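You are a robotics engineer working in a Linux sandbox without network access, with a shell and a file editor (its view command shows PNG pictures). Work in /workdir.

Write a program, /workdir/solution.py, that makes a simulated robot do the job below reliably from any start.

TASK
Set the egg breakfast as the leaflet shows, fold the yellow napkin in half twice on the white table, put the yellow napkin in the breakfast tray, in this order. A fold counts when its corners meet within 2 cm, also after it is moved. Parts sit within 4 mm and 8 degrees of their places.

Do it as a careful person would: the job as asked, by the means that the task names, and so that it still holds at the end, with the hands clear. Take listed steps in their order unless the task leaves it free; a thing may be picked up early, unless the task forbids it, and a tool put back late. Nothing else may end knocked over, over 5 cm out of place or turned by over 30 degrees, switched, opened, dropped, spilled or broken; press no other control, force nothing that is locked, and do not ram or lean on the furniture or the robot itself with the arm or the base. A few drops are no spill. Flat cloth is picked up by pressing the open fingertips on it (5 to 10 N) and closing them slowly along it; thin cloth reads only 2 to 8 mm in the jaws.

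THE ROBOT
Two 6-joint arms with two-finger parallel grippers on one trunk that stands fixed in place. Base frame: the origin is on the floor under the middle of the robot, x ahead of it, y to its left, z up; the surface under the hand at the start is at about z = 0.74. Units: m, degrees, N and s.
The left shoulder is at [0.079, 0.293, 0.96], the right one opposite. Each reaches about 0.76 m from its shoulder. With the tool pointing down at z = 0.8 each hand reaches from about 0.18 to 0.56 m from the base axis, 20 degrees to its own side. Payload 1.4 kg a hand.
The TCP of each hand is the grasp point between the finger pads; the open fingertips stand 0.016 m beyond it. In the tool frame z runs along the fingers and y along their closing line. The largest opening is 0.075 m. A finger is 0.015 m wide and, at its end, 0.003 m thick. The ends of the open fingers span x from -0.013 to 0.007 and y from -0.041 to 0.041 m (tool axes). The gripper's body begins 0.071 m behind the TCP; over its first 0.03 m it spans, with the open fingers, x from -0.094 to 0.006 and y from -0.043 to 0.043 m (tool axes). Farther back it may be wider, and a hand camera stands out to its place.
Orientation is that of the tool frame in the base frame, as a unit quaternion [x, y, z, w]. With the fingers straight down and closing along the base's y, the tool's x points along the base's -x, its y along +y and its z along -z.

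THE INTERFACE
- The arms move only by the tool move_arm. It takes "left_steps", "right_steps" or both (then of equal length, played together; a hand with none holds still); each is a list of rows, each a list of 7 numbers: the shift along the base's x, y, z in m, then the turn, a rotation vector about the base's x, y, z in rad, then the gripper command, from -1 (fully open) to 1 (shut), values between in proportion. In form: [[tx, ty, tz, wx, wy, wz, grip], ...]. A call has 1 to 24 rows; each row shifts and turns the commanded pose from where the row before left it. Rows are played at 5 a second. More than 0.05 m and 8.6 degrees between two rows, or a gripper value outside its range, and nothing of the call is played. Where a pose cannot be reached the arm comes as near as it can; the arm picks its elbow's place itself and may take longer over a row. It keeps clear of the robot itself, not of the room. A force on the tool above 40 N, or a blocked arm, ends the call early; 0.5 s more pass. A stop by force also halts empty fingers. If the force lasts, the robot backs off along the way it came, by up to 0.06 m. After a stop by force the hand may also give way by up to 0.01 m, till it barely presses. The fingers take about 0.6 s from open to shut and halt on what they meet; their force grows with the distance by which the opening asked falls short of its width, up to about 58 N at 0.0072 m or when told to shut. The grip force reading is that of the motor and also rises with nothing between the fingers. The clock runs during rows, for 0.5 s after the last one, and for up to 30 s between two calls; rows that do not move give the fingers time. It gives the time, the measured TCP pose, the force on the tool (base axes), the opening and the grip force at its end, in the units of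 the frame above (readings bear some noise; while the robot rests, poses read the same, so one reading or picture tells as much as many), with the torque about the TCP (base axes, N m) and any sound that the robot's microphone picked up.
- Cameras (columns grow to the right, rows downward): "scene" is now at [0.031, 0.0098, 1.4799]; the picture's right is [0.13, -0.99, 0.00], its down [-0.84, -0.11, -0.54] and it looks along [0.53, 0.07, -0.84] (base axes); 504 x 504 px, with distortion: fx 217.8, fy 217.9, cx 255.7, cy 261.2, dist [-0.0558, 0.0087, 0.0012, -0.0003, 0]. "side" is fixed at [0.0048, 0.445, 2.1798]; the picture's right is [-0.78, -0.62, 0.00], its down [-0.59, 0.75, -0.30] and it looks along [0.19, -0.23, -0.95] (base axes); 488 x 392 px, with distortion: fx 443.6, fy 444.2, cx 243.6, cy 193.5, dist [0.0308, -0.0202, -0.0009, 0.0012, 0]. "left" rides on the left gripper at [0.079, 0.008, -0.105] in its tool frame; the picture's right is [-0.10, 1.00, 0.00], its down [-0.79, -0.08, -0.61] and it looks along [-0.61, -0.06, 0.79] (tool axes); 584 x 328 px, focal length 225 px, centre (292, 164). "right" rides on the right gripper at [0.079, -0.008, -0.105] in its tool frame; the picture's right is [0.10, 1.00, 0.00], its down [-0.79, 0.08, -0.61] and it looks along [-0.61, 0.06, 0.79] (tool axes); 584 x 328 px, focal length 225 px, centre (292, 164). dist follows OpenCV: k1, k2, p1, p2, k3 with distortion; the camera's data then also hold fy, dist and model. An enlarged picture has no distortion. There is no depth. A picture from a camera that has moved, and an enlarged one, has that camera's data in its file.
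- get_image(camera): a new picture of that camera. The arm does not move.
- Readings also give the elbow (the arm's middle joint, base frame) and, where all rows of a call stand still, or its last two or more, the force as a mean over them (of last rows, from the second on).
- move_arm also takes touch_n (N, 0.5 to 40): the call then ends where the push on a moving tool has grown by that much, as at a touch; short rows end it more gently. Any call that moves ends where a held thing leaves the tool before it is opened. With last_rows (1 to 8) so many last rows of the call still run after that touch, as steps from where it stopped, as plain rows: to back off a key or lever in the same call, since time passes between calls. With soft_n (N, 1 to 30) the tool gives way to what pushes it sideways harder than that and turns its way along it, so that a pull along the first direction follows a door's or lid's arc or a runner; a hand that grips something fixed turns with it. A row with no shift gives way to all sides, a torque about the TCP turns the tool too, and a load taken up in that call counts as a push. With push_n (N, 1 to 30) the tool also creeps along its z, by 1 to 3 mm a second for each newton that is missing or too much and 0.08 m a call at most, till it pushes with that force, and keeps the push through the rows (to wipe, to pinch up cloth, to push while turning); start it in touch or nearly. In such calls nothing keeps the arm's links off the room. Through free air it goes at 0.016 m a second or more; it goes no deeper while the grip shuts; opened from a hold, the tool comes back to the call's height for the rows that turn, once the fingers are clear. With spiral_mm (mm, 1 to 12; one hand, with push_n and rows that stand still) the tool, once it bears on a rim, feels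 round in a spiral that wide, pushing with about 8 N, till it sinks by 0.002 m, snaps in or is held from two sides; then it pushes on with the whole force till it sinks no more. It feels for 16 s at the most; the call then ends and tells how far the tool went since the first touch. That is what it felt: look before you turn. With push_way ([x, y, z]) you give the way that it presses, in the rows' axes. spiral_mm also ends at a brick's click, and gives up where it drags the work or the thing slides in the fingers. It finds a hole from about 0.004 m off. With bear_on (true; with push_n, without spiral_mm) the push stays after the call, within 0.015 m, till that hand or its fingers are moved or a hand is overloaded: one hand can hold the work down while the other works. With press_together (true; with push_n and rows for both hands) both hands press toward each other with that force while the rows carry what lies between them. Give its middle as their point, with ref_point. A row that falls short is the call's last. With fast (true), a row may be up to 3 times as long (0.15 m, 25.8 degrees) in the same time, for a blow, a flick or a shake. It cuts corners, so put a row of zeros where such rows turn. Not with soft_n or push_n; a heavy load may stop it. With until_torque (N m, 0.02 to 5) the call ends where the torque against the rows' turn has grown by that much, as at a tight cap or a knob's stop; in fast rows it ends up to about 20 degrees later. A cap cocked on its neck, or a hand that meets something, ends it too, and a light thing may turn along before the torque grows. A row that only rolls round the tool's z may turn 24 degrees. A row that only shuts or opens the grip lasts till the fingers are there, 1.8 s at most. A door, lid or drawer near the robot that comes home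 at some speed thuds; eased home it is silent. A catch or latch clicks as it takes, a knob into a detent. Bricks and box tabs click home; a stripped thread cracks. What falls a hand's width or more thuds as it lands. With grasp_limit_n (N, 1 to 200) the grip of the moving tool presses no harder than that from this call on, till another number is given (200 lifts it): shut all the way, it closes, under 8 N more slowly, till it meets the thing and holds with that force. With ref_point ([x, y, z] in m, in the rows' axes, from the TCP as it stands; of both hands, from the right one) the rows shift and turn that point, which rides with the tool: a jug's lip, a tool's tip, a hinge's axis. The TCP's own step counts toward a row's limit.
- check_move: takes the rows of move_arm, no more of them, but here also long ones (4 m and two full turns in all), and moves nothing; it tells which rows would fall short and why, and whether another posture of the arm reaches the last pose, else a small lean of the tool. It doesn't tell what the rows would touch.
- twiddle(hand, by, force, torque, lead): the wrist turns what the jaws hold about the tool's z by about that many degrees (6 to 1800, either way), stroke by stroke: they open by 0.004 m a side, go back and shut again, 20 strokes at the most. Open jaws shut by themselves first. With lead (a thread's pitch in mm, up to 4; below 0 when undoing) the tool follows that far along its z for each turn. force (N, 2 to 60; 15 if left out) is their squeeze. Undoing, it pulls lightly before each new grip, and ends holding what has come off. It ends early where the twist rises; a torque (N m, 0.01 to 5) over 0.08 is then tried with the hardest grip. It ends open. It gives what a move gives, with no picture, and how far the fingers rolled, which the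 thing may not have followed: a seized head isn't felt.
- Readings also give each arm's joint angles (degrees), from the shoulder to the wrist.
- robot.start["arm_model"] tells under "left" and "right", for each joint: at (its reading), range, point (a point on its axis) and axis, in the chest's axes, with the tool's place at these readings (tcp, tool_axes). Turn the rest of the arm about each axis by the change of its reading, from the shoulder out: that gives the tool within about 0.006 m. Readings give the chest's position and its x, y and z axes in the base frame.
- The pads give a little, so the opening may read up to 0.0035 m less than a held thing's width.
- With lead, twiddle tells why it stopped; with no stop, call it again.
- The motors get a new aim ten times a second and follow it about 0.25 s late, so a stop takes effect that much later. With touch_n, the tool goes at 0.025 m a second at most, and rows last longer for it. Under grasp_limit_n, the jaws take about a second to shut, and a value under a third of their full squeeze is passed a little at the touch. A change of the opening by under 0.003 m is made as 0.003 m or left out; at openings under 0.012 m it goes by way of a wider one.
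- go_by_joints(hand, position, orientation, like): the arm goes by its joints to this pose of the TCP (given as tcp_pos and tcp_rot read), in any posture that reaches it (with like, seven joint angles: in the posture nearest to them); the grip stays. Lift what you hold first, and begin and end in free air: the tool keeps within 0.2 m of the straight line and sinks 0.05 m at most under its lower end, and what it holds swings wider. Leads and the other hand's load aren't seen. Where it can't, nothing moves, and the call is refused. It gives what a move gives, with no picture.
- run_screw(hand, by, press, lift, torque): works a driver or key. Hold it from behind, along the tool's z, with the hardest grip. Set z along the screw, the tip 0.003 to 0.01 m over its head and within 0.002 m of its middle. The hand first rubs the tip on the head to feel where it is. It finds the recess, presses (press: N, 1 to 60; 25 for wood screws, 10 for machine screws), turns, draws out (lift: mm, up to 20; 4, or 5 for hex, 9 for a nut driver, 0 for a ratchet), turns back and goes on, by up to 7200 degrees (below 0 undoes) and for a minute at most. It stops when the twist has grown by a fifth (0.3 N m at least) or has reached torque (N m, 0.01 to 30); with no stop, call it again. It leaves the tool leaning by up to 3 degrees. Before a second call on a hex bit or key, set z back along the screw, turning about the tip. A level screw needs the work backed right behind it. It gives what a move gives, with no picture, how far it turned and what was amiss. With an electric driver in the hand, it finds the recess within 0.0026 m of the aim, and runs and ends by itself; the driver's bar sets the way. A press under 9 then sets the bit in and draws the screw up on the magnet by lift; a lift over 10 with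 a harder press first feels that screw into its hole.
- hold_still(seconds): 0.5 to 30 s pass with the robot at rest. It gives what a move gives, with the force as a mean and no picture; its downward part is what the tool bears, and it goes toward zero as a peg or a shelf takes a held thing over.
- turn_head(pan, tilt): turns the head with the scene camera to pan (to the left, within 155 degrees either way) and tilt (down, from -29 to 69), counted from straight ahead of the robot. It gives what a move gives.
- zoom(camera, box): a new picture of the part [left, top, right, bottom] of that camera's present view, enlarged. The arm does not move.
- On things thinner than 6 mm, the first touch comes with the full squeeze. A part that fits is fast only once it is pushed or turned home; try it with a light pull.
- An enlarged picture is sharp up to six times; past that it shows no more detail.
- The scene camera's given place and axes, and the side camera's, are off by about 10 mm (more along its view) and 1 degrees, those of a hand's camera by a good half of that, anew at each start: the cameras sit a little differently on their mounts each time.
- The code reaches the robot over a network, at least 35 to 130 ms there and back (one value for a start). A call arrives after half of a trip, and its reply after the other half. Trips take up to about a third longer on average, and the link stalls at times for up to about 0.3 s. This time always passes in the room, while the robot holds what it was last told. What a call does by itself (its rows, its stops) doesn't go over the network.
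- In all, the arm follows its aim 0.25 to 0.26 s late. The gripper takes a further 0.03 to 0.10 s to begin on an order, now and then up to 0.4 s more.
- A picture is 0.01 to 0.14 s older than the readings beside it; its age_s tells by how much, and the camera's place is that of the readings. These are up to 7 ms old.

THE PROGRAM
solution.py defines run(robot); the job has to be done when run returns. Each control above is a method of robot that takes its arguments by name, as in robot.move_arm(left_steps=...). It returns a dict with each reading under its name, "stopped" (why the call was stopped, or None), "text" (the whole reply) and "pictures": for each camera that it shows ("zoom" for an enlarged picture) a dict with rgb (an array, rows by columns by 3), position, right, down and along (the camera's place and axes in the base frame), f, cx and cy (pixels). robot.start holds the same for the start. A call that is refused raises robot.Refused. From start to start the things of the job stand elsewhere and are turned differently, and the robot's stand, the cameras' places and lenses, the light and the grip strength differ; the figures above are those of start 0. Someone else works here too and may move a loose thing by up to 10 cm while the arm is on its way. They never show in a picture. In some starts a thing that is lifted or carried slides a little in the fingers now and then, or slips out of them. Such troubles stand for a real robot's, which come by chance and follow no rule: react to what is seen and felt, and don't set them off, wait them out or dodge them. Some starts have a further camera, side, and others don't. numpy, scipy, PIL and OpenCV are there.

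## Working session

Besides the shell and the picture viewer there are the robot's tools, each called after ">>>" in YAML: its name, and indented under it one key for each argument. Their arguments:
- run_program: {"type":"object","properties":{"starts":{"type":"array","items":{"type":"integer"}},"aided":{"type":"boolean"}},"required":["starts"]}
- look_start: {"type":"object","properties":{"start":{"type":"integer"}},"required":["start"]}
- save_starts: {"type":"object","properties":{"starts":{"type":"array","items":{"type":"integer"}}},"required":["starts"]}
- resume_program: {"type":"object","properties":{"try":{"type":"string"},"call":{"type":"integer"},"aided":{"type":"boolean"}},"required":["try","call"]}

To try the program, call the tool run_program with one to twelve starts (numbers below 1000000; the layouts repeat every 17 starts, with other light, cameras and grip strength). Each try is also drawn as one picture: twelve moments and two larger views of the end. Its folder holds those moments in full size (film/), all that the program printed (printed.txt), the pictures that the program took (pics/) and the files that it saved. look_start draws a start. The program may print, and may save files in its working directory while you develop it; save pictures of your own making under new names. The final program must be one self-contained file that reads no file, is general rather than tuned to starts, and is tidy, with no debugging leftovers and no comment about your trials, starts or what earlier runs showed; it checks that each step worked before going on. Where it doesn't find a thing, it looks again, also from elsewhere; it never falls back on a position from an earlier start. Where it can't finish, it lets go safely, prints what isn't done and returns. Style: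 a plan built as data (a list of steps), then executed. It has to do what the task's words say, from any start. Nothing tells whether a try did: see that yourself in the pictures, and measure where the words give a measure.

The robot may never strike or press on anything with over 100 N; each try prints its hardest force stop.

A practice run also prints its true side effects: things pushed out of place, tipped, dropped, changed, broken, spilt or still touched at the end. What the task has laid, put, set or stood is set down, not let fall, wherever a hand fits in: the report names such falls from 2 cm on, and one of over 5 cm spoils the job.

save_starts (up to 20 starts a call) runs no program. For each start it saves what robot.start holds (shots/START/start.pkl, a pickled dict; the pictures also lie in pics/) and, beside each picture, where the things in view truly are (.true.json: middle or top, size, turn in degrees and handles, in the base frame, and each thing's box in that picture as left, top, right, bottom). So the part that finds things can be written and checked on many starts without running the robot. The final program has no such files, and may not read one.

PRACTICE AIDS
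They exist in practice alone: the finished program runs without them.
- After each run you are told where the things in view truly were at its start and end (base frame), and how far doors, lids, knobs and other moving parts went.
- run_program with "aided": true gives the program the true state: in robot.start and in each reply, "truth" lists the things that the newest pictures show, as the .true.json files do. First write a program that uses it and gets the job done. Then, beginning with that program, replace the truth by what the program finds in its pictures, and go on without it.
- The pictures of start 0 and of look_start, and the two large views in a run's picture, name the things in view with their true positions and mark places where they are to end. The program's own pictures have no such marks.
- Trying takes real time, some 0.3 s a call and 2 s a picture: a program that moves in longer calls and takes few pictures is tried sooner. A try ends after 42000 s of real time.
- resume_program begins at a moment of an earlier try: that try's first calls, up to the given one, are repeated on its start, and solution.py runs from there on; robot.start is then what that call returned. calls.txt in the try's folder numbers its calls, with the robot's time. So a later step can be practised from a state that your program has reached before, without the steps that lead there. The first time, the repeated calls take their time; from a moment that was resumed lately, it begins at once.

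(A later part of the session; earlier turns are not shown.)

```bash
cd /workdir && cat src/x_spy.py src/e24.py src/dev.py; cat tmp/lab.py; for s in 128 120; do sed -E 's/^\[([0-9]+) t=[0-9]+ r=[0-9]+\]/\1/' runs/028_start$s/log.txt | cut -c1-150; done
```

```text
import sys, itertools
VIEWS=[(0,10,0,.42),(35,10,-15,.38),(-30,25,10,.34)]
def corners(robot): return np.array(robot.truth['yellow napkin'][0]['own_corners'])
def I(v): return np.round(np.asarray(v)*1000).astype(int).tolist()
def offs(K):
    if max(norm(K[0]-K[i]) for i in (1,2,3))<.15: return f'{I(K[1:]-K[0])} max {max(I([norm(a-b) for a,b in itertools.combinations(K,2)]))}'
    return ' '.join(f'{i}-{j}:{I(K[i]-K[j])}' for i,j in ((3,0),(2,1)) if norm(K[i]-K[j])<.12)
def virtual(c):
    for (x,r),sh in zip(TRAY.RINGS,(CUP,SALT,PEPPER,CUP)):
        T=c.belief.tray@pose([x,TRAY.RING_Y,TRAY.FLOOR]); c.things.append(Thing(sh,T))
        if sh is CUP: c.things.append(Thing(BROWN_EGG,shifted(T,.019*Z)))
def watch(robot,c,F,hands=True):
    L,R=arms=c.body.arms; H=F.hands; robot.cloth=[]; look=c.belief.look; count={}
    if getattr(robot.__dict__.get('data'),'append',None) is None: robot.data=[]
    def keep(*k):
        p=look(*k)
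        robot.data.append(dict(call=len(robot.log)-1,camera=p.pose,arms=[a.pose for a in arms],gaps=[a.gap for a in arms],K=corners(robot),x=c.belief.x.copy(),left=c.left)); return p
    c.belief.look=keep
    def state(): return ' '.join(f'{a.side[0].upper()}{I(fingertips(a.pose)-TABLE*Z)}g{mm(a.gap)}' for a in arms if abs(a.pose[1,3])<.62 and a.pose[0,3]>.24)
    def shots(label,eyes=()):
        y=c.belief.tray[1,3]; c.belief.look(None,box(.2,.7,y+.08,y+.6) if 'tray' not in label or label[-1] in '01' else box(.25,.7,y-.2,y+.25)); K=corners(robot)
        robot.say('   ',label,I(K-TABLE*Z),offs(K),state())
        for a in eyes: c.belief.look(a)
    def caller(depth=2):
        f=sys._getframe(depth)
        while f.f_code.co_name in ('draw','h','drag','haul'): f=f.f_back
        n=f.f_code.co_name.replace('_',' '); count[n]=count.get(n,-1)+1; return f'{n} {count[n]}'
    def after(obj,name,fn):
        f=getattr(obj,name)
        def h(*a,**k):
            who=caller()  if name in ('glide','stroke') else None
            try: r=f(*a,**k)
            except Trouble as e: robot.say('TROUBLE',name,e); raise
            fn(who,r,*a,**k); return r
        setattr(obj,name,h)
    post=H.posture; whys=[]
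    def posture(arm,point,wish,*a,**k):
        T=post(arm,point,wish,*a,**k); J=H.crowding(arm,T,**{n:v for n,v in k.items() if n in ('opening','others','room')})
        whys.append(f"{arm.side[0]}{(rotvec(wish.T@T[:3,:3])/DEG).round().astype(int).tolist()}".replace(' ','')+(f'J{J:.0f}' if J>1.5 else '')); return T
    H.posture=posture
    def flush():
        odd=[w for w in whys if 'J' in w]; del whys[:]; return ' '.join(odd)
    def glided(who,r,keys,*a,**k):
        odd=flush()
        if odd: robot.say('      keys',odd)
        shots(who,list(keys[0]) if hands and k.get('rest') else ())
    after(H,'glide',glided)
    def stroked(who,r,arm,keys,*a): robot.say('stroke',I(fingertips(keys[0])[:2]),I((fingertips(keys[-1])-fingertips(keys[0]))[:2]),'did',I(r[:2]),flush()); shots(who)
    after(H,'stroke',stroked)
    feel=c.belief.feel
    def felt(arm,spot,n,o): p=fingertips(arm.pose); feel(arm,spot,n,o); robot.say('felt',n,mm(fingertips(arm.pose)-p))
    c.belief.feel=felt
    def near(P): K=corners(robot); return I((P-K[np.linalg.norm(K-P,axis=1).argmin()])[:2])
    after(F,'survey',lambda who,r,*a:robot.say('survey',I(np.linalg.norm(sides(r[1]),axis=1)),round(heading(sides(r[1])[1])/DEG),[near(P) for P in r[1]],'   seen',I(corners(robot)-TABLE*Z),offs(corners(robot))))
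    after(F,'corner',lambda who,r,arm,n,*a:robot.say('corner',arm and arm.side,'HIDDEN' if r is n else '','moved',I((r-n)[:2]),'err',near(r)))
    after(F,'jutting',lambda who,r,n,*a:robot.say('jutting',I(r[0]),'over',I(r[1]-c.left),'moved',I((r-n)[:2]),'true',I(corners(robot)-[0,c.left,TABLE])))
    after(F,'grip',lambda who,r,P,*a:(robot.say('grip',r,'hold',I(P-fingertips(L.pose)),flush()),shots('gripped',[L])))
    after(F,'straddle',lambda who,r,*a:(robot.say('straddle',I(r),I((corners(robot)[3]-fingertips(R.pose))@R.pose[:3,:3]),flush()),shots('both',[R])))
    after(F,'find_edges',lambda who,r:robot.say('edges',I(c.near-robot.truth['white table'][0]['top'][0]+.35),I(c.left-robot.truth['white table'][0]['top'][1]-.708),flush()))
    for n in ('present','take','bring','free','turn_packet'): after(F,n,lambda *a:None)
    see=Drape.see0=getattr(Drape,'see0',Drape.see_inset)
    def see_inset(s,arm): see(s,arm); robot.say('insets',I(list(s.insets.values())),'tail',I(s.tails[L]),'skew',round(s.skew))
    Drape.see_inset=see_inset
    mv=c.body.move
    def move(paths,*a,**k):
        r=mv(paths,*a,**k)
        for arm,p in paths.items():
            e=arm.pose[:3,3]-p[-1][:3,3]
            if norm(e)>12*MM and 'pushes' not in k and sys._getframe(1).f_code.co_name not in ('travel','stroke'): robot.say('  off',sys._getframe(1).f_code.co_name,arm.side,I(e))
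        return r
    c.body.move=move; return shots
def start_cloth(robot):
    c=Cell(robot); F=Folder(c); L,R=c.body.arms; c.park(L,R); c.find_tray(); shots=watch(robot,c,F)
    for a in (R,L): robot.say('calib',c.calibrate(a,VIEWS)); c.park(a)
    return c,F,shots
def cloth(robot,c,F,shots):
    F.free(); virtual(c); F.find_edges(); F.fold_once(); c.park(*c.body.arms); shots('FOLD 1'); F.fold_again(); c.park(*c.body.arms); shots('FOLD 2'); F.put_in_tray()
    try: F.check_tray()
    finally: shots('IN tray'); robot.say('bed',I(apply(inv(c.belief.tray),corners(robot))-TRAY.BED))
@recorded
def run(robot):
    n=[1,3,4,5,6,9,10,13,14,16,0,2,7,8,11,12,15].index(layout(robot))
    Folder.RELEASE=n%2; STRIP.tail=[28,36,45][n%3]*MM; robot.say('variant release',n%2,'tail',STRIP.tail)
    cloth(robot,*start_cloth(robot))

# ---- development only
import pickle, time, traceback, base64, zlib
np.set_printoptions(precision=2,suppress=True,linewidth=220,legacy='1.25')
def strip(r):
    return {a:(b if a!='pictures' else {c:{x:y for x,y in d.items() if x!='rgb'} for c,d in b.items()}) for a,b in r.items() if a!='text'}
class Recorder:
    def __init__(s,robot):
        s.robot=robot; s.start=robot.start; s.Refused=robot.Refused; s.log=[('start',{},strip(robot.start))]; s.truth={}; s.lines=[]; s.t=0; s.t0=time.time(); s.note(robot.start)
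    def note(s,r):
        s.t=r.get('t',s.t)
        if 'truth' in r:
            s.seen=r['truth']
            for n in {t['name'] for t in r['truth']}: s.truth[n]=[t for t in r['truth'] if t['name']==n]
    def __getattr__(s,name):
        def call(**k):
            r=getattr(s.robot,name)(**k); s.log.append((name,k,dict(strip(r),text=r.get('text','')[:3000]))); s.note(r)
            odd=[l for l in r.get('text','').split('\n') if l.strip() and not l.startswith(('t:','left_','right_','chest','head','truth','picture','zoom','scene','stops so far')) and 'joints allow' not in l]
            if odd and name not in ('zoom','get_image'): s.say('!!',name,' | '.join(odd)[:160])
            return r
        return call
    def say(s,*a): s.lines.append(f'[{len(s.log)-1} t={s.t:.0f} r={time.time()-s.t0:.0f}] '+' '.join(map(str,a)))
def recorded(fn):
    def run(robot):
        rec=Recorder(robot)
        try: fn(rec)
        except Trouble as e: rec.say("ENDED",e); print("ended:",e)
        except Exception: rec.say(traceback.format_exc()); print(traceback.format_exc()[-300:])
        finally: pickle.dump(rec.log,open('log.pkl','wb')); pickle.dump(rec.__dict__.get('data'),open('data.pkl','wb')); open('log.txt','w').write('\n'.join(rec.lines)+'\n')
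    return run
def mm(v): return np.round(np.asarray(v)*1000,1)
def true_pose(t): return pose([t['centre'][0],t['centre'][1],TABLE],rot(t['yaw']*DEG*Z))
SIG={0: [0.46, -0.02], 1: [0.444, -0.028], 2: [0.522, -0.155], 3: [0.502, -0.083], 4: [0.393, -0.063], 5: [0.479, -0.115], 6: [0.467, -0.162], 7: [0.455, -0.119], 8: [0.491, -0.028], 9: [0.526, -0.123], 10: [0.525, -0.217], 11: [0.406, -0.057], 12: [0.461, -0.113], 13: [0.41, -0.108], 14: [0.477, -0.071], 15: [0.404, -0.137], 16: [0.495, -0.242]}
def layout(robot):
    c=np.array(robot.truth['breakfast tray'][0]['centre'][:2]); return min(SIG,key=lambda i:norm(c-SIG[i]))
# python3 tmp/lab.py RUN scale cols "label1,label2" starts...   scene zooms by label (label:n = n-th such); label+L / label+R = next hand picture
import sys,re,pickle,glob,cv2,numpy as np
run,scale,cols,labels=sys.argv[1],float(sys.argv[2]),int(sys.argv[3]),sys.argv[4].split(','); ims=[]
for s in sys.argv[5:]:
    d=f'runs/{run}_start{s}'; log=pickle.load(open(d+'/log.pkl','rb')); files=sorted(glob.glob(d+'/pics/*.png')); nums=sorted({int(f.split('/')[-1].split('_')[0]) for f in files})
    ks=[k for k,l in enumerate(log) if l[2].get('pictures')]; num=dict(zip(ks,nums)) if len(ks)==len(nums) else dict(zip(ks[::-1],nums[::-1]))
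    lines=open(d+'/log.txt').read().split('\n')
    for lab in labels:
        m=re.match(r'([^:+<]+)(?::(-?\d+))?(?:([+<])([LR])(\d*))?$',lab); name,n,way,hand,skip=m.groups(); n=int(n or 0); skip=int(skip or 0)
        hit=[int(l[1:].split()[0]) for l in lines if re.search(r'\] +'+re.escape(name)+r' \[\[',l)] or [int(l[1:].split()[0]) for l in lines if '] '+name in l]
        im=None
        if len(hit)>max(n,-n-1):
            k=hit[n]; cam='zoom'
            if hand:
                cam=dict(L='left',R='right')[hand]; c=[j for j in ks if cam in log[j][2]['pictures'] and (j>k if way=='+' else j<=k)]; c=c if way=='+' else c[::-1]; k=c[skip] if len(c)>skip else None
            if k in num:
                im=cv2.imread(f'{d}/pics/{num[k]:03d}_{cam}.png')
        if im is None: im=np.zeros((8,8,3),np.uint8)
        else:
            if hand: im=im[:,40:544]
            im=cv2.resize(im,None,fx=scale,fy=scale,interpolation=cv2.INTER_AREA if scale<=1 else cv2.INTER_CUBIC); cv2.putText(im,f'{s} {lab} {num[k]}',(2,12),0,.45,(0,0,255),1)
        ims.append(im)
rows=[ims[i:i+cols] for i in range(0,len(ims),cols)]; w=max(i.shape[1] for i in ims); M=[]
for r in rows:
    R=np.zeros((max(i.shape[0] for i in r),cols*w,3),np.uint8)
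    for k,i in enumerate(r): R[:i.shape[0],k*w:k*w+i.shape[1]]=i
    M.append(R)
cv2.imwrite('tmp/m.png',np.vstack(M))
0 variant release 1 tail 0.045
10 calib 3
18 calib 3
21 survey [350, 357] -4 [[-1, -3], [1, -7], [4, -3], [2, -2]]    seen [[695, 29, 0], [720, 382, 0], [361, 403, 0], [336, 55, 0]] 
22 survey [350, 357] -4 [[-1, -3], [1, -7], [4, -3], [2, -2]]    seen [[695, 29, 0], [720, 382, 0], [361, 403, 0], [336, 55, 0]] 
25 felt [0. 1. 0.] [ 0.1 -8.1 -0.2]
26 edges 2 -2 
28 survey [350, 357] -4 [[0, -3], [1, -6], [4, -3], [2, -2]]    seen [[695, 29, 0], [720, 382, 0], [361, 403, 0], [336, 55, 0]] 
33 felt [0. 0. 1.] [0.  0.  4.3]
35 stroke [421, 344] [0, 41] did [2, 40] 
36     present 0 [[678, 45, 0], [723, 401, 0], [366, 445, -5], [321, 89, 0]]  L[426, 382, 59]g0.0
38 TROUBLE jutting the napkin's hem is not to be seen
38 TROUBLE present the napkin's hem is not to be seen
40 survey [355, 358] -7 [[0, -4], [1, -7], [3, -6], [2, -2]]    seen [[678, 45, 0], [723, 401, 0], [366, 445, -5], [321, 89, 0]] 
42 TROUBLE jutting the napkin's hem is not to be seen
42 TROUBLE present the napkin's hem is not to be seen
44 survey [355, 358] -7 [[0, -4], [1, -7], [3, -6], [2, -2]]    seen [[678, 45, 0], [723, 401, 0], [366, 445, -5], [321, 89, 0]] 
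46 TROUBLE jutting the napkin's hem is not to be seen
46 TROUBLE present the napkin's hem is not to be seen
46 TROUBLE take the napkin cannot be gripped
0 variant release 0 tail 0.028
11 calib 3
19 calib 3
21 survey [349, 357] 0 [[-2, 0], [-4, -2], [0, -2], [0, 0]]    seen [[623, 143, 0], [624, 496, 0], [264, 493, 0], [263, 144, 0]] 
22 survey [349, 357] 0 [[-2, 0], [-3, -2], [0, -2], [0, 0]]    seen [[623, 143, 0], [624, 496, 0], [264, 493, 0], [263, 144, 0]] 
26 felt [0. 1. 0.] [ 0.  -1.4 -0.1]
27 edges -5 0 
29 survey [349, 357] 0 [[-2, 0], [-3, -2], [0, -2], [1, 0]]    seen [[623, 143, 0], [624, 496, 0], [264, 493, 0], [263, 144, 0]] 
34 felt [0. 0. 1.] [0.  0.  0.7]
36 stroke [481, 307] [77, 26] did [71, 24] 
37     bring 0 [[679, 162, 0], [696, 518, 0], [336, 523, 0], [328, 170, 0]]  L[548, 329, 57]g0.0
39 survey [353, 351] -1 [[-5, -1], [-4, -1], [0, -3], [1, 0]]    seen [[679, 162, 0], [696, 518, 0], [336, 523, 0], [328, 170, 0]] 
44 felt [0. 0. 1.] [0.2 0.  2.7]
46 stroke [395, 467] [0, 25] did [0, 24] 
47     present 0 [[670, 169, 0], [698, 524, 0], [339, 546, -6], [316, 189, 0]]  L[395, 492, 59]g0.0
49 jutting 339 over 29 moved [4, 3] true [[670, -349, 0], [698, 6, 0], [339, 28, -6], [316, -329, 0]]
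54 grip True hold [-22, 23, -13] 
55     gripped [[669, 170, 0], [698, 525, 0], [343, 544, 23], [315, 190, 0]]  L[361, 525, 13]g1.6
57 corner None  moved [-17, -8] err [1, -1]
59     raise hem 0 [[668, 181, 0], [558, 496, 0], [464, 322, 279], [314, 187, 0]]  L[476, 310, 259]g1.6
61 corner None  moved [-1, -2] err [2, 0]
66 straddle 37 [34, -23, -19] 
67     both [[637, 163, 0], [560, 487, 0], [464, 322, 279], [330, 187, 3]]  L[477, 309, 259]g1.6 R[339, 228, 19]g1.6
70     hang 0 [[406, 157, 41], [332, 501, 33], [287, 467, 376], [314, 143, 341]]  L[309, 461, 359]g1.6 R[332, 170, 352]g1.6
73 insets [21, 25] tail 24 skew 1
75     fold 0 [[403, 127, 0], [401, 476, 0], [534, 492, 197], [554, 144, 176]]  L[547, 478, 178]g1.6 R[569, 175, 180]g1.6
76 corner None  moved [33, -10] err [-15, -1]
77 corner None HIDDEN moved [0, 0] err [-26, 9]
79     fold 1 [[399, 126, 0], [403, 475, 0], [416, 479, 83], [406, 129, 64]] 3-0:[7, 3, 64] 2-1:[13, 4, 83] L[430, 459, 70]g1.6 R[421, 164, 72]g1.6
82 corner left  moved [4, -2] err [-13, -2]
83 corner right  moved [27, -1] err [6, 9]
85     fold 2 [[400, 125, 0], [403, 475, 0], [412, 479, 51], [427, 129, 49]] 3-0:[27, 4, 49] 2-1:[9, 4, 51] L[428, 459, 41]g1.6 R[434, 163, 42]g1.6
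89     fold 3 [[400, 125, 0], [402, 474, 0], [405, 477, 22], [423, 130, 25]] 3-0:[23, 5, 25] 2-1:[3, 3, 22] L[423, 457, 13]g1.6 R[430, 165, 18]g1.6
94     release 0 [[375, 127, 0], [404, 476, 0], [406, 477, 23], [378, 134, 8]] 3-0:[3, 7, 8] 2-1:[2, 1, 23] L[423, 457, 13]g1.6 R[392, 161, 77]g17.6
97     release 1 [[375, 128, 0], [405, 477, 0], [405, 482, 10], [378, 135, 8]] 3-0:[3, 7, 8] 2-1:[0, 5, 10] L[396, 483, 80]g17.6 R[391, 160, 77]g17.6
100     FOLD 1 [[375, 128, 0], [405, 477, 0], [405, 482, 10], [378, 135, 8]] 3-0:[3, 7, 8] 2-1:[0, 5, 10] 
101 survey [355, 145] 0 [[149, -13], [123, 3], [-17, 1], [2, -2]]    seen [[375, 128, 0], [405, 477, 0], [405, 482, 10], [378, 135, 8]] 3-0:[3, 7, 8] 
104 felt [0. 0. 1.] [ 0.  -0.   1.7]
106 stroke [441, 426] [0, 70] did [-1, 67] 
107     present 1 [[374, 193, 0], [403, 539, -9], [403, 546, 9], [378, 199, 8]] 3-0:[4, 6, 8] 2-1:[0, 7, 18] L[442, 493, 61]g0.0
109 jutting 390 over 29 moved [3, 2] true [[374, -325, 0], [403, 21, -9], [403, 28, 9], [378, -319, 8]]
113 grip True hold [-30, 24, -15] 
114     gripped [[375, 196, 0], [409, 539, 20], [408, 545, 24], [378, 203, 8]] 3-0:[3, 7, 8] 2-1:[-1, 6, 4] L[420, 523, 15]g2.0
116 corner None  moved [-2, -1] err [1, -3]
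119     fold again 0 [[380, 190, 0], [393, 217, 77], [391, 213, 79], [387, 194, 10]] [[13, 27, 77], [11, 23, 79], [7, 4, 10]] max 83 L[407, 231, 72]g2
121 corner left  moved [15, -5] err [12, -1]
123     fold again 1 [[380, 190, 0], [410, 198, 43], [407, 194, 44], [390, 196, 13]] [[30, 8, 43], [27, 4, 44], [10, 6, 13]] max 53 L[423, 212, 40]g2.
126     fold again 2 [[382, 180, 0], [411, 195, 21], [408, 191, 23], [396, 189, 9]] [[29, 15, 21], [26, 11, 23], [14, 9, 9]] max 39 L[424, 209, 19]g2.
130     fold again 3 [[372, 163, 0], [399, 168, 11], [399, 161, 7], [384, 169, 7]] [[27, 5, 11], [27, -2, 7], [12, 6, 7]] max 30 L[404, 170, 75]g14.0
132     FOLD 2 [[372, 163, 0], [399, 168, 11], [399, 161, 7], [384, 169, 7]] [[27, 5, 11], [27, -2, 7], [12, 6, 7]] max 30 
133 survey [159, 168] 94 [[121, 170], [-31, 161], [2, -2], [125, 5]]    seen [[372, 163, 0], [399, 168, 11], [399, 161, 7], [384, 169, 7]] [[27, 5, 11
137 felt [0. 0. 1.] [-0.   0.   0.5]
140 stroke [443, 251] [0, 0] did [-3, -3] 
141     twirl 0 [[383, 346, 0], [381, 327, 13], [369, 323, 6], [384, 333, 4]] [[-2, -19, 13], [-14, -23, 6], [1, -13, 4]] max 28 L[437, 248, 66]g59.8
144 survey [160, 171] -14 [[110, -177], [167, -24], [-4, -4], [-37, -125]]    seen [[383, 346, 0], [381, 327, 13], [369, 323, 6], [384, 333, 4]] [[-2,
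149 felt [0. 0. 1.] [-0.1  0.   1.1]
151 stroke [409, 281] [0, 215] did [-1, 216] 
152     present 2 [[381, 554, -21], [381, 543, 6], [369, 538, 0], [383, 548, -5]] [[0, -11, 27], [-12, -16, 21], [2, -6, 16]] max 29 L[408, 498, 63]g0
154 TROUBLE jutting the napkin's hem is not to be seen
154 TROUBLE present the napkin's hem is not to be seen
156 survey [158, 170] -11 [[108, -177], [168, -20], [-5, 5], [-38, -125]]    seen [[381, 554, -21], [381, 543, 6], [369, 538, 0], [383, 548, -5]] [[0,
161 felt [0. 0. 1.] [ 0.2 -0.   2. ]
163 stroke [406, 487] [0, 8] did [1, 11] 
164     present 3 [[385, 558, -35], [386, 556, -5], [371, 550, -8], [387, 557, -18]] [[1, -2, 30], [-14, -8, 27], [2, -1, 17]] max 31 L[414, 507, 65]g
166 TROUBLE jutting the napkin's hem is not to be seen
166 TROUBLE present the napkin's hem is not to be seen
168 survey [151, 173] -9 [[103, -179], [168, -15], [-2, -3], [-39, -124]]    seen [[385, 558, -35], [386, 556, -5], [371, 550, -8], [387, 557, -18]] [
172 felt [0. 0. 1.] [-0.   0.   0.1]
174 stroke [401, 487] [0, 10] did [-1, 8] 
175     present 4 [[382, 555, -41], [383, 560, -8], [368, 553, -11], [385, 560, -23]] [[1, 5, 33], [-14, -2, 30], [3, 5, 18]] max 33 L[402, 497, 63]g0
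177 TROUBLE jutting the napkin's hem is not to be seen
177 TROUBLE present the napkin's hem is not to be seen
177 TROUBLE take the napkin cannot be gripped
```

```bash
cd /workdir && python3 tmp/lab.py 028 1 3 "present 0+L" 128 129 124 120 119 121
```

```text
(no output)
```

View /workdir/tmp/m.png

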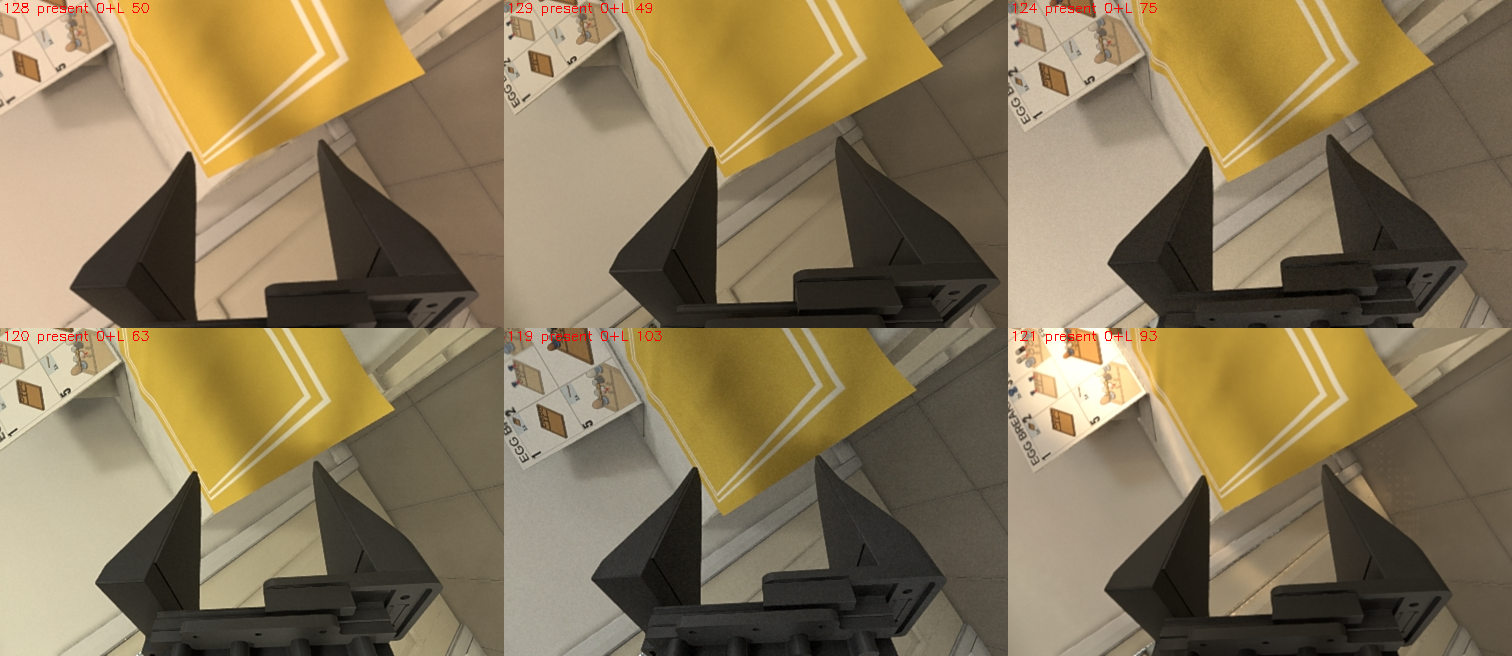

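```bash
cd /workdir && cat tmp/cv.py tmp/v6.py | head -80; sed -n 1,75p src/p2_vision.py
```

```text
exec(open('src/off.py').read()); sys.path.insert(0,'tmp')
from stg import stages,get
import re
XY={0:(256,510),1:(256,510),8:(256,510),2:(306,360),3:(306,460),4:(206,460),11:(206,460),5:(256,410),7:(256,410),12:(256,410),6:(256,360),9:(306,410),10:(306,310),13:(206,410),15:(206,410),14:(256,460),16:(256,310)}
class CRun:
    def __init__(s,run,start):
        s.d=f'runs/{run}_start{start}'; s.r=Replay(s.d); s.D={x['call']:x for x in pickle.load(open(s.d+'/data.pkl','rb'))}; s.S=stages(s.d); s.lines=open(s.d+'/log.txt').read().split('\n'); s.near,s.left=np.array(XY[start%17])*MM
    def cam(s,k): l=s.r.log[k]; return l[1]['camera']
    def pic(s,k):
        p=Picture(list(s.r.reply(k)['pictures'].values())[0]); p.pose=s.D[k]['camera']; return p
    def calls(s,text): return [int(l[1:].split()[0]) for l in s.lines if re.search(r'\] +'+text,l)]
    def after(s,k,cam): return next((j for j in sorted(s.D) if j>k and s.cam(j)==cam),None)
    def before(s,k,cam): return next((j for j in sorted(s.D)[::-1] if j<=k and s.cam(j)==cam),None)
    def at(s,lab,n=0): h=get(s.S,lab,n); return h and h[1]
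STARTS=(34,35,36,37,38,39,40,43,44,47,48,50)
def mm(v): return np.round(np.asarray(v)*1000,1)
exec(open('tmp/cv.py').read())
def whites(r):
    w={}
    for k,l in enumerate(r.r.log):
        if k and l[2].get('pictures') and l[1]['camera'] not in w: w[l[1]['camera']]=Picture(list(r.r.reply(k)['pictures'].values())[0]).white()
    return w
def outline(r,k,h=MM):
    p=r.pic(k); cam=r.cam(k)
    if cam!='scene':
        j=int(cam=='right')
        for hull in Fingers(r.D[k]['gaps'][j]).hulls(): p.block(apply(r.D[k]['arms'][j],hull),3)
    return Outline(p,r.w[cam],h)
def I(v): return mm(v).round().astype(int).tolist()
def err(f,true):
    try: return I((f()-true)[...,:2])
    except Trouble as e: return 'X'
if __name__=='__main__' and len(sys.argv)<2:
  for s in STARTS:
    r=CRun('023',s); r.w=whites(r); K=lambda k:r.D[k]['K']; k=r.at('start'); o=outline(r,k); Q=o.square(); out=[I((Q-K(k))[:,:2])]
    out+=['edges',mm(table_edge(o.picture,r.w['scene'],Q[2],Y,.4*X,.15)-r.left),mm(-table_edge(o.picture,r.w['scene'],Q[2],-X,-.4*Y,.15)-r.near)]
    k=r.at('sail'); out+=['sail',err(lambda:outline(r,k,3*MM).corner(K(k)[3]+.01*X,(-X,-Y)),K(k)[3])]
    k=r.at('laid half'); out+=['half']
    for j,i,ways in ((k,1,(-X,Y)),(k,0,(-X,-Y)),(r.after(k,'left'),1,(-X,Y)),(r.after(k,'right'),0,(-X,-Y))): out+=[err(lambda:outline(r,j).corner(K(j)[i]+.01*X,ways),K(j)[i])]
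    k=r.at('came back'); out+=['back']
    for j,i,ways in ((r.after(k,'left'),1,(-X,Y)),(r.after(k,'right'),0,(-X,-Y))): out+=[err(lambda:outline(r,j).corner(K(j)[i]+.01*X,ways),K(j)[i])]
    print(s,*out); out=[]
    k=r.at('FOLD 1'); Q=outline(r,k,2*MM).square(); T=K(k); out+=['strip',I((Q[2]-[T[1:3,0].min(),T[1:3,1].max(),0])[:2]),I((Q[3]-[T[[0,3],0].min(),T[[0,3],1].min(),0])[:2]),I([norm(Q[i]-Q[i-1]) for i in range(4)])]
    for lab in ('top','over','nearly'):
        k=r.at(lab); k=k if lab=='top' else r.after(k,'left'); T=K(k); B=np.array([T[[0,3],0].min(),T[[0,3],1].min(),TABLE]); out+=[lab,err(lambda:outline(r,k,2*MM).corner(B+.005*X,(-X,-Y),.03),B)]
    k=r.at('FOLD 2')
    if k: Q=outline(r,k,3*MM).square(); T=K(k); out+=['packet',I((Q[3]-T.min(0))[:2]),I([norm(Q[i]-Q[i-1]) for i in range(4)])]
    print('   ',*out)

# ---------------------------------------------------------------- pictures and outline fitting

class Picture:
    """An undistorted picture.  Its channels are log brightness, log red/blue and log red/green."""

    def __init__(self, data):
        self.rgb = data['rgb']
        self.size = np.array(self.rgb.shape[1::-1])
        self.pose = self.placed(data)
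        self.f, self.centre = data['f'], np.array([data['cx'], data['cy']]) - 0.5
        log = np.log(cv2.GaussianBlur(self.rgb.astype(np.float32), (0, 0), 0.7) + 12)
        self.channels = np.dstack([log.mean(2), log[..., 0] - log[..., 2], log[..., 0] - log[..., 1]])
        self.blocked, self.blurred = np.zeros(self.rgb.shape[:2], np.uint8), {}

    @staticmethod
    def placed(data):
        """The camera's pose as the robot gives it."""
        axes = np.array([data['right'], data['down'], data['along']]).T
        return pose(data['position'], Rotation.from_matrix(axes).as_matrix())

    def copy(self):
        other = copy.copy(self)
        other.blocked = self.blocked.copy()
        return other

    @property
    def eye(self):
        return self.pose[:3, 3]

    def depth(self, points):
        return (points - self.eye) @ self.pose[:3, 2]

    def project(self, points):
        C = (points - self.eye) @ self.pose[:3, :3]
        return C[..., :2] / np.maximum(C[..., 2:], 1e-3) * self.f + self.centre

    def onto(self, pixels, z):
        """Where the pixels' rays meet the level plane at height z."""
        flat = (np.asarray(pixels, float) - self.centre) / self.f
        rays = flat @ self.pose[:3, :2].T + self.pose[:3, 2]
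        return self.eye + rays * ((z - self.eye[2]) / rays[..., 2:])

    def scale(self, point):
        """Pixels to the metre at a point."""
        return self.f / max(float(self.depth(point)), 0.08)

    def slopes(self, blur):
        """The steps of the channels to the right and downwards, at a scale of so many pixels."""
        blur = 0.8 * 1.4 ** round(np.log(max(blur / 0.8, 1)) / np.log(1.4))
        if blur not in self.blurred:
            smooth = cv2.GaussianBlur(self.channels, (0, 0), np.sqrt(blur ** 2 - 0.49))
            self.blurred[blur] = [np.gradient(smooth, axis=axis) * np.float32(blur / 0.8) for axis in (1, 0)]
        return self.blurred[blur]

    def white(self):
        """The channels of the white table, which is most of what is bright at its height."""
        pixels = self.project(lattice(np.arange(0.3, 0.66, 0.01)[:, None] * X + TABLE * Z,
                                      np.arange(-0.7, 0.3, 0.01)[:, None] * Y))
        values = sample(self.channels, pixels[None, self.shows(pixels)])[0]
        values = values[values[:, 1] <= np.percentile(values[:, 1], 20) + 0.3]
        return np.median(values[values[:, 0] >= np.median(values[:, 0])], axis=0)

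    def shows(self, pixels, border=3):
        inside = ((pixels > border) & (pixels < self.size - 1 - border)).all(-1)
        at = np.clip(pixels, 0, self.size - 1).astype(int)
        return inside & (self.blocked[at[..., 1], at[..., 0]] == 0)

    def block(self, points, grow=2):
        """Rules out the part of the picture that a convex body covers."""
        points = points[self.depth(points) > 0.01]
        if len(points) > 2:
            hull = cv2.convexHull(np.clip(self.project(points), -3e4, 3e4).astype(np.int32))
            cv2.fillConvexPoly(self.blocked, hull, 1)
            cv2.polylines(self.blocked, [hull], True, 1, 2 * int(grow) + 1)
```

```bash
cd /workdir && for s in 122 125 133; do sed -E 's/^\[([0-9]+) t=[0-9]+ r=[0-9]+\]/\1/' runs/028_start$s/log.txt | grep -v -e felt -e survey -e TROUBLE | cut -c1-170; done;  python3 tmp/lab.py 028 1 3 "present 1+L,present 2+L,present 3+L" 120 122 125 133
```

```text
0 variant release 1 tail 0.036000000000000004
10 calib 3
18 calib 3
26 edges 2 -1 
35 stroke [548, 292] [28, 7] did [28, 6] 
36     bring 0 [[684, 109, 0], [682, 467, 0], [322, 446, 0], [325, 120, 0]]  L[575, 299, 51]g0.0
45 stroke [542, 375] [1, 6] did [1, 4] 
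46     bring 1 [[685, 111, 0], [682, 469, 0], [323, 452, 0], [325, 119, 0]]  L[539, 381, 53]g0.0
53 stroke [569, 306] [3, 1] did [4, 1] 
54     bring 2 [[688, 112, 0], [684, 471, 0], [325, 451, 0], [328, 121, 0]]  L[570, 308, 54]g0.0
63 stroke [389, 396] [0, 44] did [1, 42] 
64     present 0 [[676, 132, 0], [691, 475, 0], [333, 498, -10], [316, 144, 0]]  L[391, 439, 60]g0.0
66 jutting 332 over 30 moved [2, 4] true [[676, -335, 0], [691, 8, 0], [333, 31, -10], [316, -323, 0]]
70 grip True hold [-22, 23, -13] 
71     gripped [[676, 132, 0], [691, 475, 0], [336, 497, 22], [316, 144, 0]]  L[355, 474, 13]g1.6
73 corner None  moved [-16, -27] err [3, -3]
75     raise hem 0 [[676, 134, 0], [552, 455, 0], [456, 267, 266], [316, 142, 0]]  L[469, 252, 243]g1.6
77 corner None  moved [1, -1] err [4, -2]
83 straddle 37 [29, -13, -29] 
84     both [[661, 119, 0], [549, 445, 0], [456, 266, 266], [320, 143, 11]]  L[470, 252, 244]g1.6 R[342, 179, 17]g1.6
87     hang 0 [[332, 113, 6], [316, 435, 33], [288, 408, 376], [305, 107, 348]]  L[311, 399, 356]g1.6 R[332, 128, 349]g1.6
90 insets [22, 31] tail 23 skew 0
92     fold 0 [[363, 98, 3], [405, 420, 0], [532, 433, 199], [543, 110, 173]]  L[546, 414, 178]g1.6 R[567, 136, 176]g1.6
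93 corner None  moved [36, -6] err [-15, -2]
94 corner None  moved [-8, -1] err [5, -4]
96     fold 1 [[350, 82, 4], [429, 418, 0], [418, 420, 85], [387, 97, 70]] 3-0:[37, 15, 66] 2-1:[-11, 2, 85] L[435, 399, 70]g1.6 R[411, 127, 72]g1.6
99 corner left  moved [19, 1] err [-20, 1]
100 corner right  moved [-15, -5] err [3, 7]
102     fold 2 [[336, 83, 4], [439, 415, 0], [427, 419, 51], [360, 92, 43]] 3-0:[24, 9, 39] 2-1:[-12, 4, 51] L[446, 398, 39]g1.6 R[382, 122, 41]g1.6
106     fold 3 [[334, 82, 5], [439, 414, 0], [421, 419, 22], [360, 93, 25]] 3-0:[26, 11, 20] 2-1:[-18, 5, 22] L[441, 397, 11]g1.6 R[376, 124, 15]g1.6
111     release 0 [[324, 54, 6], [418, 389, 0], [387, 388, 13], [336, 72, 3]] 3-0:[12, 18, -3] 2-1:[-31, -1, 13] L[431, 439, 80]g17.6 R[354, 66, 75]g17.6
114     FOLD 1 [[324, 54, 6], [418, 389, 0], [387, 388, 13], [336, 72, 3]] 3-0:[12, 18, -3] 2-1:[-31, -1, 13] 
120 stroke [440, 332] [0, 105] did [-1, 104] 
121     present 1 [[325, 156, 5], [417, 490, -6], [381, 488, 11], [337, 173, 3]] 3-0:[12, 17, -2] 2-1:[-36, -2, 17] L[440, 434, 62]g0.0
123 jutting 399 over 27 moved [4, -1] true [[325, -311, 5], [417, 23, -6], [381, 21, 11], [337, -294, 3]]
127 grip True hold [-36, 20, -12] 
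128     gripped [[326, 156, 5], [417, 487, 14], [381, 484, 25], [338, 174, 3]] 3-0:[12, 18, -2] 2-1:[-36, -3, 11] L[435, 474, 12]g1.7
130 corner None  moved [0, -1] err [5, -4]
133     fold again 0 [[326, 156, 6], [359, 179, 79], [322, 182, 64], [337, 172, 4]] [[33, 23, 73], [-4, 26, 58], [11, 16, -2]] max 83 L[377, 172, 72]g1.7
135 corner left  moved [7, -2] err [12, -6]
137     fold again 1 [[326, 156, 5], [360, 161, 45], [328, 158, 16], [337, 172, 3]] [[34, 5, 40], [2, 2, 11], [11, 16, -2]] max 53 L[381, 155, 38]g1.7
140     fold again 2 [[325, 156, 0], [357, 157, 22], [338, 145, 17], [337, 172, 1]] [[32, 1, 22], [13, -11, 17], [12, 16, 1]] max 39 L[381, 153, 15]g1.7
144     fold again 3 [[324, 153, 0], [356, 148, 25], [330, 136, 11], [335, 169, 1]] [[32, -5, 25], [6, -17, 11], [11, 16, 1]] max 41 L[358, 113, 76]g13.7
147     FOLD 2 [[324, 153, 0], [356, 148, 25], [330, 136, 11], [335, 169, 1]] [[32, -5, 25], [6, -17, 11], [11, 16, 1]] max 41 
155 stroke [424, 218] [0, 0] did [5, -7] 
156     twirl 0 [[364, 315, 0], [356, 277, 22], [348, 316, 8], [381, 305, 1]] [[-8, -38, 22], [-16, 1, 8], [17, -10, 1]] max 45 L[427, 207, 64]g60.4
164 stroke [405, 257] [0, 196] did [1, 197] 
165     present 2 [[371, 513, -14], [360, 483, 18], [356, 519, -4], [387, 502, -11]] [[-11, -30, 32], [-15, 6, 10], [16, -11, 3]] max 45 L[408, 459, 64]g0.0
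176 stroke [401, 452] [0, -7] did [1, -5] 
177     present 3 [[371, 507, -16], [361, 481, 18], [356, 514, -5], [387, 499, -6]] [[-10, -26, 34], [-15, 7, 11], [16, -8, 10]] max 44 L[403, 448, 66]g0.0
0 variant release 0 tail 0.036000000000000004
21 calib 3
29 calib 3
36 edges 0 1 
43 stroke [479, 188] [91, 8] did [82, 6] 
44     bring 0 [[693, 3, 0], [701, 362, 0], [341, 364, 0], [335, 10, 0]]  L[558, 194, 53]g0.0
52 stroke [401, 310] [0, 32] did [1, 32] 
53     present 0 [[677, 14, 0], [705, 372, 0], [346, 398, -6], [318, 41, 0]]  L[406, 344, 62]g0.0
55 jutting 342 over 32 moved [-1, 4] true [[677, -355, 0], [705, 3, 0], [346, 29, -7], [318, -328, 0]]
61 stroke [401, 349] [0, -8] did [0, -7] 
62     present 1 [[678, 14, 0], [703, 372, 0], [344, 393, -4], [318, 41, 0]]  L[399, 340, 58]g0.0
64 jutting 341 over 27 moved [0, 3] true [[678, -355, 0], [703, 3, 0], [344, 24, -4], [318, -328, 0]]
68 grip True hold [-22, 19, -10] 
69     gripped [[677, 15, 0], [701, 373, 0], [347, 392, 17], [318, 40, 0]]  L[363, 378, 10]g1.7
71 corner None  moved [-17, -4] err [1, -2]
74     raise hem 0 [[678, 24, 0], [567, 344, 2], [471, 169, 284], [318, 38, 2]]  L[484, 160, 268]g1.7
76 corner None  moved [2, 0] err [4, -1]
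81 straddle 37 [37, -9, -20] 
82     both [[657, 13, 0], [569, 338, 1], [471, 168, 285], [321, 47, 2]]  L[485, 159, 269]g1.7 R[343, 79, 19]g1.7
85     hang 0 [[325, -11, 26], [311, 341, 28], [282, 326, 374], [277, -14, 346]]  L[300, 320, 359]g1.7 R[299, 22, 357]g1.7
88 insets [18, 37] tail 23 skew 1
90     fold 0 [[379, -26, 1], [372, 326, 0], [551, 335, 196], [540, -15, 170]]  L[560, 320, 179]g1.7 R[558, 21, 178]g1.7
91 corner None  moved [8, -12] err [1, 0]
92 corner None  moved [16, -11] err [2, -1]
94     fold 1 [[376, -26, 1], [374, 326, 0], [402, 325, 83], [408, -24, 66]] 3-0:[32, 2, 65] 2-1:[28, -1, 83] L[415, 309, 72]g1.7 R[425, 13, 73]g1.7
97 corner left  moved [0, 0] err [-1, 0]
98 corner right  moved [-4, 3] err [0, 2]
100     fold 2 [[376, -26, 2], [374, 326, 0], [395, 328, 49], [390, -22, 37]] 3-0:[14, 4, 35] 2-1:[21, 2, 49] L[410, 312, 41]g1.7 R[408, 15, 43]g1.7
104     fold 3 [[376, -25, 0], [375, 328, 0], [389, 328, 21], [386, -21, 13]] 3-0:[10, 4, 13] 2-1:[14, 0, 21] L[405, 312, 13]g1.7 R[403, 16, 16]g1.7
109     release 0 [[378, -27, 0], [375, 328, 0], [389, 328, 21], [378, -19, 1]] 3-0:[0, 8, 1] 2-1:[14, 0, 21] L[405, 313, 13]g1.7 R[363, 12, 76]g17.7
112     release 1 [[378, -27, 0], [374, 328, 0], [374, 329, 2], [378, -20, 1]] 3-0:[0, 7, 1] 2-1:[0, 1, 2] L[379, 341, 80]g17.7 R[363, 13, 78]g17.7
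115     FOLD 1 [[378, -27, 0], [374, 328, 0], [374, 329, 2], [378, -20, 1]] 3-0:[0, 7, 1] 2-1:[0, 1, 2] 
123 stroke [430, 281] [0, 69] did [0, 70] 
124     present 2 [[376, 44, 0], [374, 396, -11], [372, 399, -4], [377, 51, 1]] 3-0:[1, 7, 1] 2-1:[-2, 3, 7] L[427, 348, 61]g0.0
126 jutting 375 over 35 moved [1, 4] true [[376, -325, 0], [374, 27, -11], [372, 30, -4], [377, -318, 1]]
133 stroke [431, 355] [0, -9] did [0, -8] 
134     present 3 [[376, 42, 0], [374, 392, -5], [373, 398, -1], [378, 46, 1]] 3-0:[2, 4, 1] 2-1:[-1, 6, 4] L[431, 351, 63]g0.0
136 jutting 374 over 32 moved [-1, 4] true [[376, -327, 0], [374, 23, -5], [373, 29, -1], [378, -323, 1]]
140 grip True hold [-36, 24, -11] 
141     gripped [[378, 45, 0], [377, 389, 19], [367, 395, 24], [379, 50, 1]] 3-0:[1, 5, 1] 2-1:[-10, 6, 5] L[410, 377, 11]g1.7
143 corner None  moved [-1, 1] err [-1, -1]
146     fold again 0 [[379, 44, 0], [377, 75, 76], [370, 65, 77], [383, 45, 1]] [[-2, 31, 76], [-9, 21, 77], [4, 1, 1]] max 82 L[411, 85, 76]g1.7
148 corner left  moved [12, -6] err [5, -6]
150     fold again 1 [[379, 43, 0], [388, 54, 41], [383, 43, 43], [382, 44, 1]] [[9, 11, 41], [4, 0, 43], [3, 1, 1]] max 43 L[422, 64, 42]g1.7
153     fold again 2 [[381, 42, 0], [390, 52, 22], [385, 41, 24], [381, 43, 1]] [[9, 10, 22], [4, -1, 24], [0, 1, 1]] max 26 L[425, 61, 25]g1.7
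157     fold again 3 [[379, 40, 0], [390, 46, 22], [384, 35, 24], [379, 41, 1]] [[11, 6, 22], [5, -5, 24], [0, 1, 1]] max 25 L[407, 20, 75]g13.9
160     FOLD 2 [[379, 40, 0], [390, 46, 22], [384, 35, 24], [379, 41, 1]] [[11, 6, 22], [5, -5, 24], [0, 1, 1]] max 25 
169 stroke [453, 125] [0, 0] did [-6, 12] 
170     twirl 0 [[350, 175, 0], [364, 178, 23], [346, 171, 19], [351, 175, 1]] [[14, 3, 23], [-4, -4, 19], [1, 0, 1]] max 27 L[449, 137, 66]g59.8
180 stroke [454, 129] [0, 0] did [-3, 5] 
181     twirl 1 [[393, 232, 0], [406, 226, 20], [386, 233, 16], [392, 232, 1]] [[13, -6, 20], [-7, 1, 16], [-1, 0, 1]] max 25 L[455, 134, 68]g59.8
189 stroke [422, 174] [0, 174] did [-1, 175] 
190     present 4 [[391, 402, -14], [404, 399, 23], [384, 408, 14], [391, 402, -13]] [[13, -3, 37], [-7, 6, 28], [0, 0, 1]] max 39 L[421, 351, 67]g0.0
0 variant release 0 tail 0.045
11 calib 3
19 calib 0
27 edges -1 3 
35 stroke [538, 289] [37, 38] did [26, 36] 
36     bring 0 [[657, 93, 0], [679, 452, 0], [319, 471, 0], [298, 115, 0]]  L[559, 323, 51]g0.0
45 stroke [524, 191] [38, 5] did [24, 6] 
46     bring 1 [[683, 109, 0], [680, 468, 0], [320, 464, 0], [323, 106, 0]]  L[548, 197, 55]g0.0
55 stroke [386, 415] [0, 29] did [0, 28] 
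56     present 0 [[666, 120, 0], [682, 478, 0], [322, 494, -5], [306, 137, 0]]  L[388, 443, 60]g0.0
67 stroke [504, 193] [35, -22] did [25, -16] 
68     bring 2 [[690, 118, 0], [682, 477, 0], [323, 469, 0], [330, 111, 0]]  L[529, 180, 56]g0.0
77 stroke [390, 421] [0, 24] did [2, 27] 
78     present 1 [[673, 128, 0], [687, 486, -2], [328, 499, -9], [314, 141, 0]]  L[396, 451, 60]g0.0
84 jutting 322 over 35 moved [-11, 10] true [[673, -343, 0], [687, 15, -2], [328, 28, -9], [314, -330, 0]]
91 stroke [379, 451] [0, -11] did [1, -10] 
92     present 2 [[673, 127, 0], [685, 486, -2], [325, 494, -5], [314, 141, 0]]  L[384, 443, 62]g0.0
94 jutting 322 over 32 moved [0, 7] true [[673, -344, 0], [685, 15, -2], [325, 23, -5], [314, -330, 0]]
101 stroke [380, 448] [0, -8] did [-1, -9] 
102     present 3 [[673, 127, 0], [683, 486, -2], [323, 490, -4], [314, 141, 0]]  L[379, 438, 62]g0.0
104 jutting 320 over 28 moved [-1, 6] true [[673, -344, 0], [683, 15, -2], [323, 18, -4], [314, -330, 0]]
108 grip True hold [-21, 20, -10] 
109     gripped [[673, 128, 0], [683, 486, -3], [326, 488, 22], [314, 141, 0]]  L[342, 478, 10]g1.6
111 corner None  moved [12, -4] err [3, 3]
114     raise hem 0 [[674, 131, 0], [569, 456, 2], [459, 273, 276], [314, 140, 0]]  L[481, 265, 262]g1.6
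116 corner None  moved [0, 1] err [3, 6]
122 straddle 37 [35, -33, -20] 
123     both [[663, 126, 0], [570, 453, 1], [460, 272, 276], [335, 137, 1]]  L[481, 264, 262]g1.6 R[339, 186, 18]g1.6
126     hang 0 [[372, 92, 26], [327, 436, 32], [290, 405, 372], [319, 80, 343]]  L[311, 417, 361]g1.4 R[331, 123, 356]g1.6
129 insets [20, 26] tail 21 skew 1
131     fold 0 [[393, 73, 0], [384, 423, 0], [537, 427, 171], [559, 84, 162]]  L[561, 435, 179]g1.4 R[568, 129, 178]g1.6
132 corner None  moved [37, -13] err [6, 1]
133 corner None  moved [17, -12] err [2, 3]
135     fold 1 [[402, 72, 0], [378, 422, 0], [427, 408, 76], [425, 65, 61]] 3-0:[23, -7, 61] 2-1:[49, -14, 76] L[434, 403, 69]g1.4 R[437, 112, 75]g1.6
138 corner left  moved [-14, 3] err [-2, 5]
139 corner right  moved [8, 1] err [0, 4]
141     fold 2 [[403, 70, 0], [378, 422, 0], [404, 412, 46], [416, 65, 32]] 3-0:[13, -5, 32] 2-1:[26, -10, 46] L[411, 407, 41]g1.4 R[430, 112, 45]g1.6
145     fold 3 [[403, 70, 0], [378, 422, 0], [399, 413, 17], [399, 92, 9]] 3-0:[-4, 22, 9] 2-1:[21, -9, 17] L[406, 407, 15]g1.6 R[425, 113, 17]g1.6
150     release 0 [[403, 72, 0], [379, 424, 0], [399, 415, 17], [406, 83, 20]] 3-0:[3, 11, 20] 2-1:[20, -9, 17] L[406, 409, 14]g1.6 R[389, 98, 76]g17.6
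153     release 1 [[402, 73, 0], [381, 427, 0], [389, 411, 1], [408, 82, 19]] 3-0:[6, 9, 19] 2-1:[8, -16, 1] L[380, 439, 81]g18.4 R[389, 99, 76]g17.6
156     FOLD 1 [[402, 73, 0], [381, 427, 0], [389, 411, 1], [408, 82, 19]] 3-0:[6, 9, 19] 2-1:[8, -16, 1] 
163 stroke [444, 381] [0, 72] did [-1, 72] 
164     present 4 [[397, 143, 0], [382, 497, -7], [391, 482, -1], [403, 152, 19]] 3-0:[6, 9, 19] 2-1:[9, -15, 6] L[445, 457, 60]g0.0
173 stroke [444, 446] [0, 6] did [1, 6] 
174     present 5 [[397, 147, 0], [381, 498, -12], [391, 485, -4], [403, 156, 19]] 3-0:[6, 9, 19] 2-1:[10, -13, 8] L[445, 451, 61]g0.0
185 stroke [441, 446] [0, 8] did [0, 7] 
186     present 6 [[397, 152, 0], [382, 497, -24], [391, 491, -5], [403, 161, 19]] 3-0:[6, 9, 19] 2-1:[9, -6, 19] L[442, 454, 63]g0.0
```

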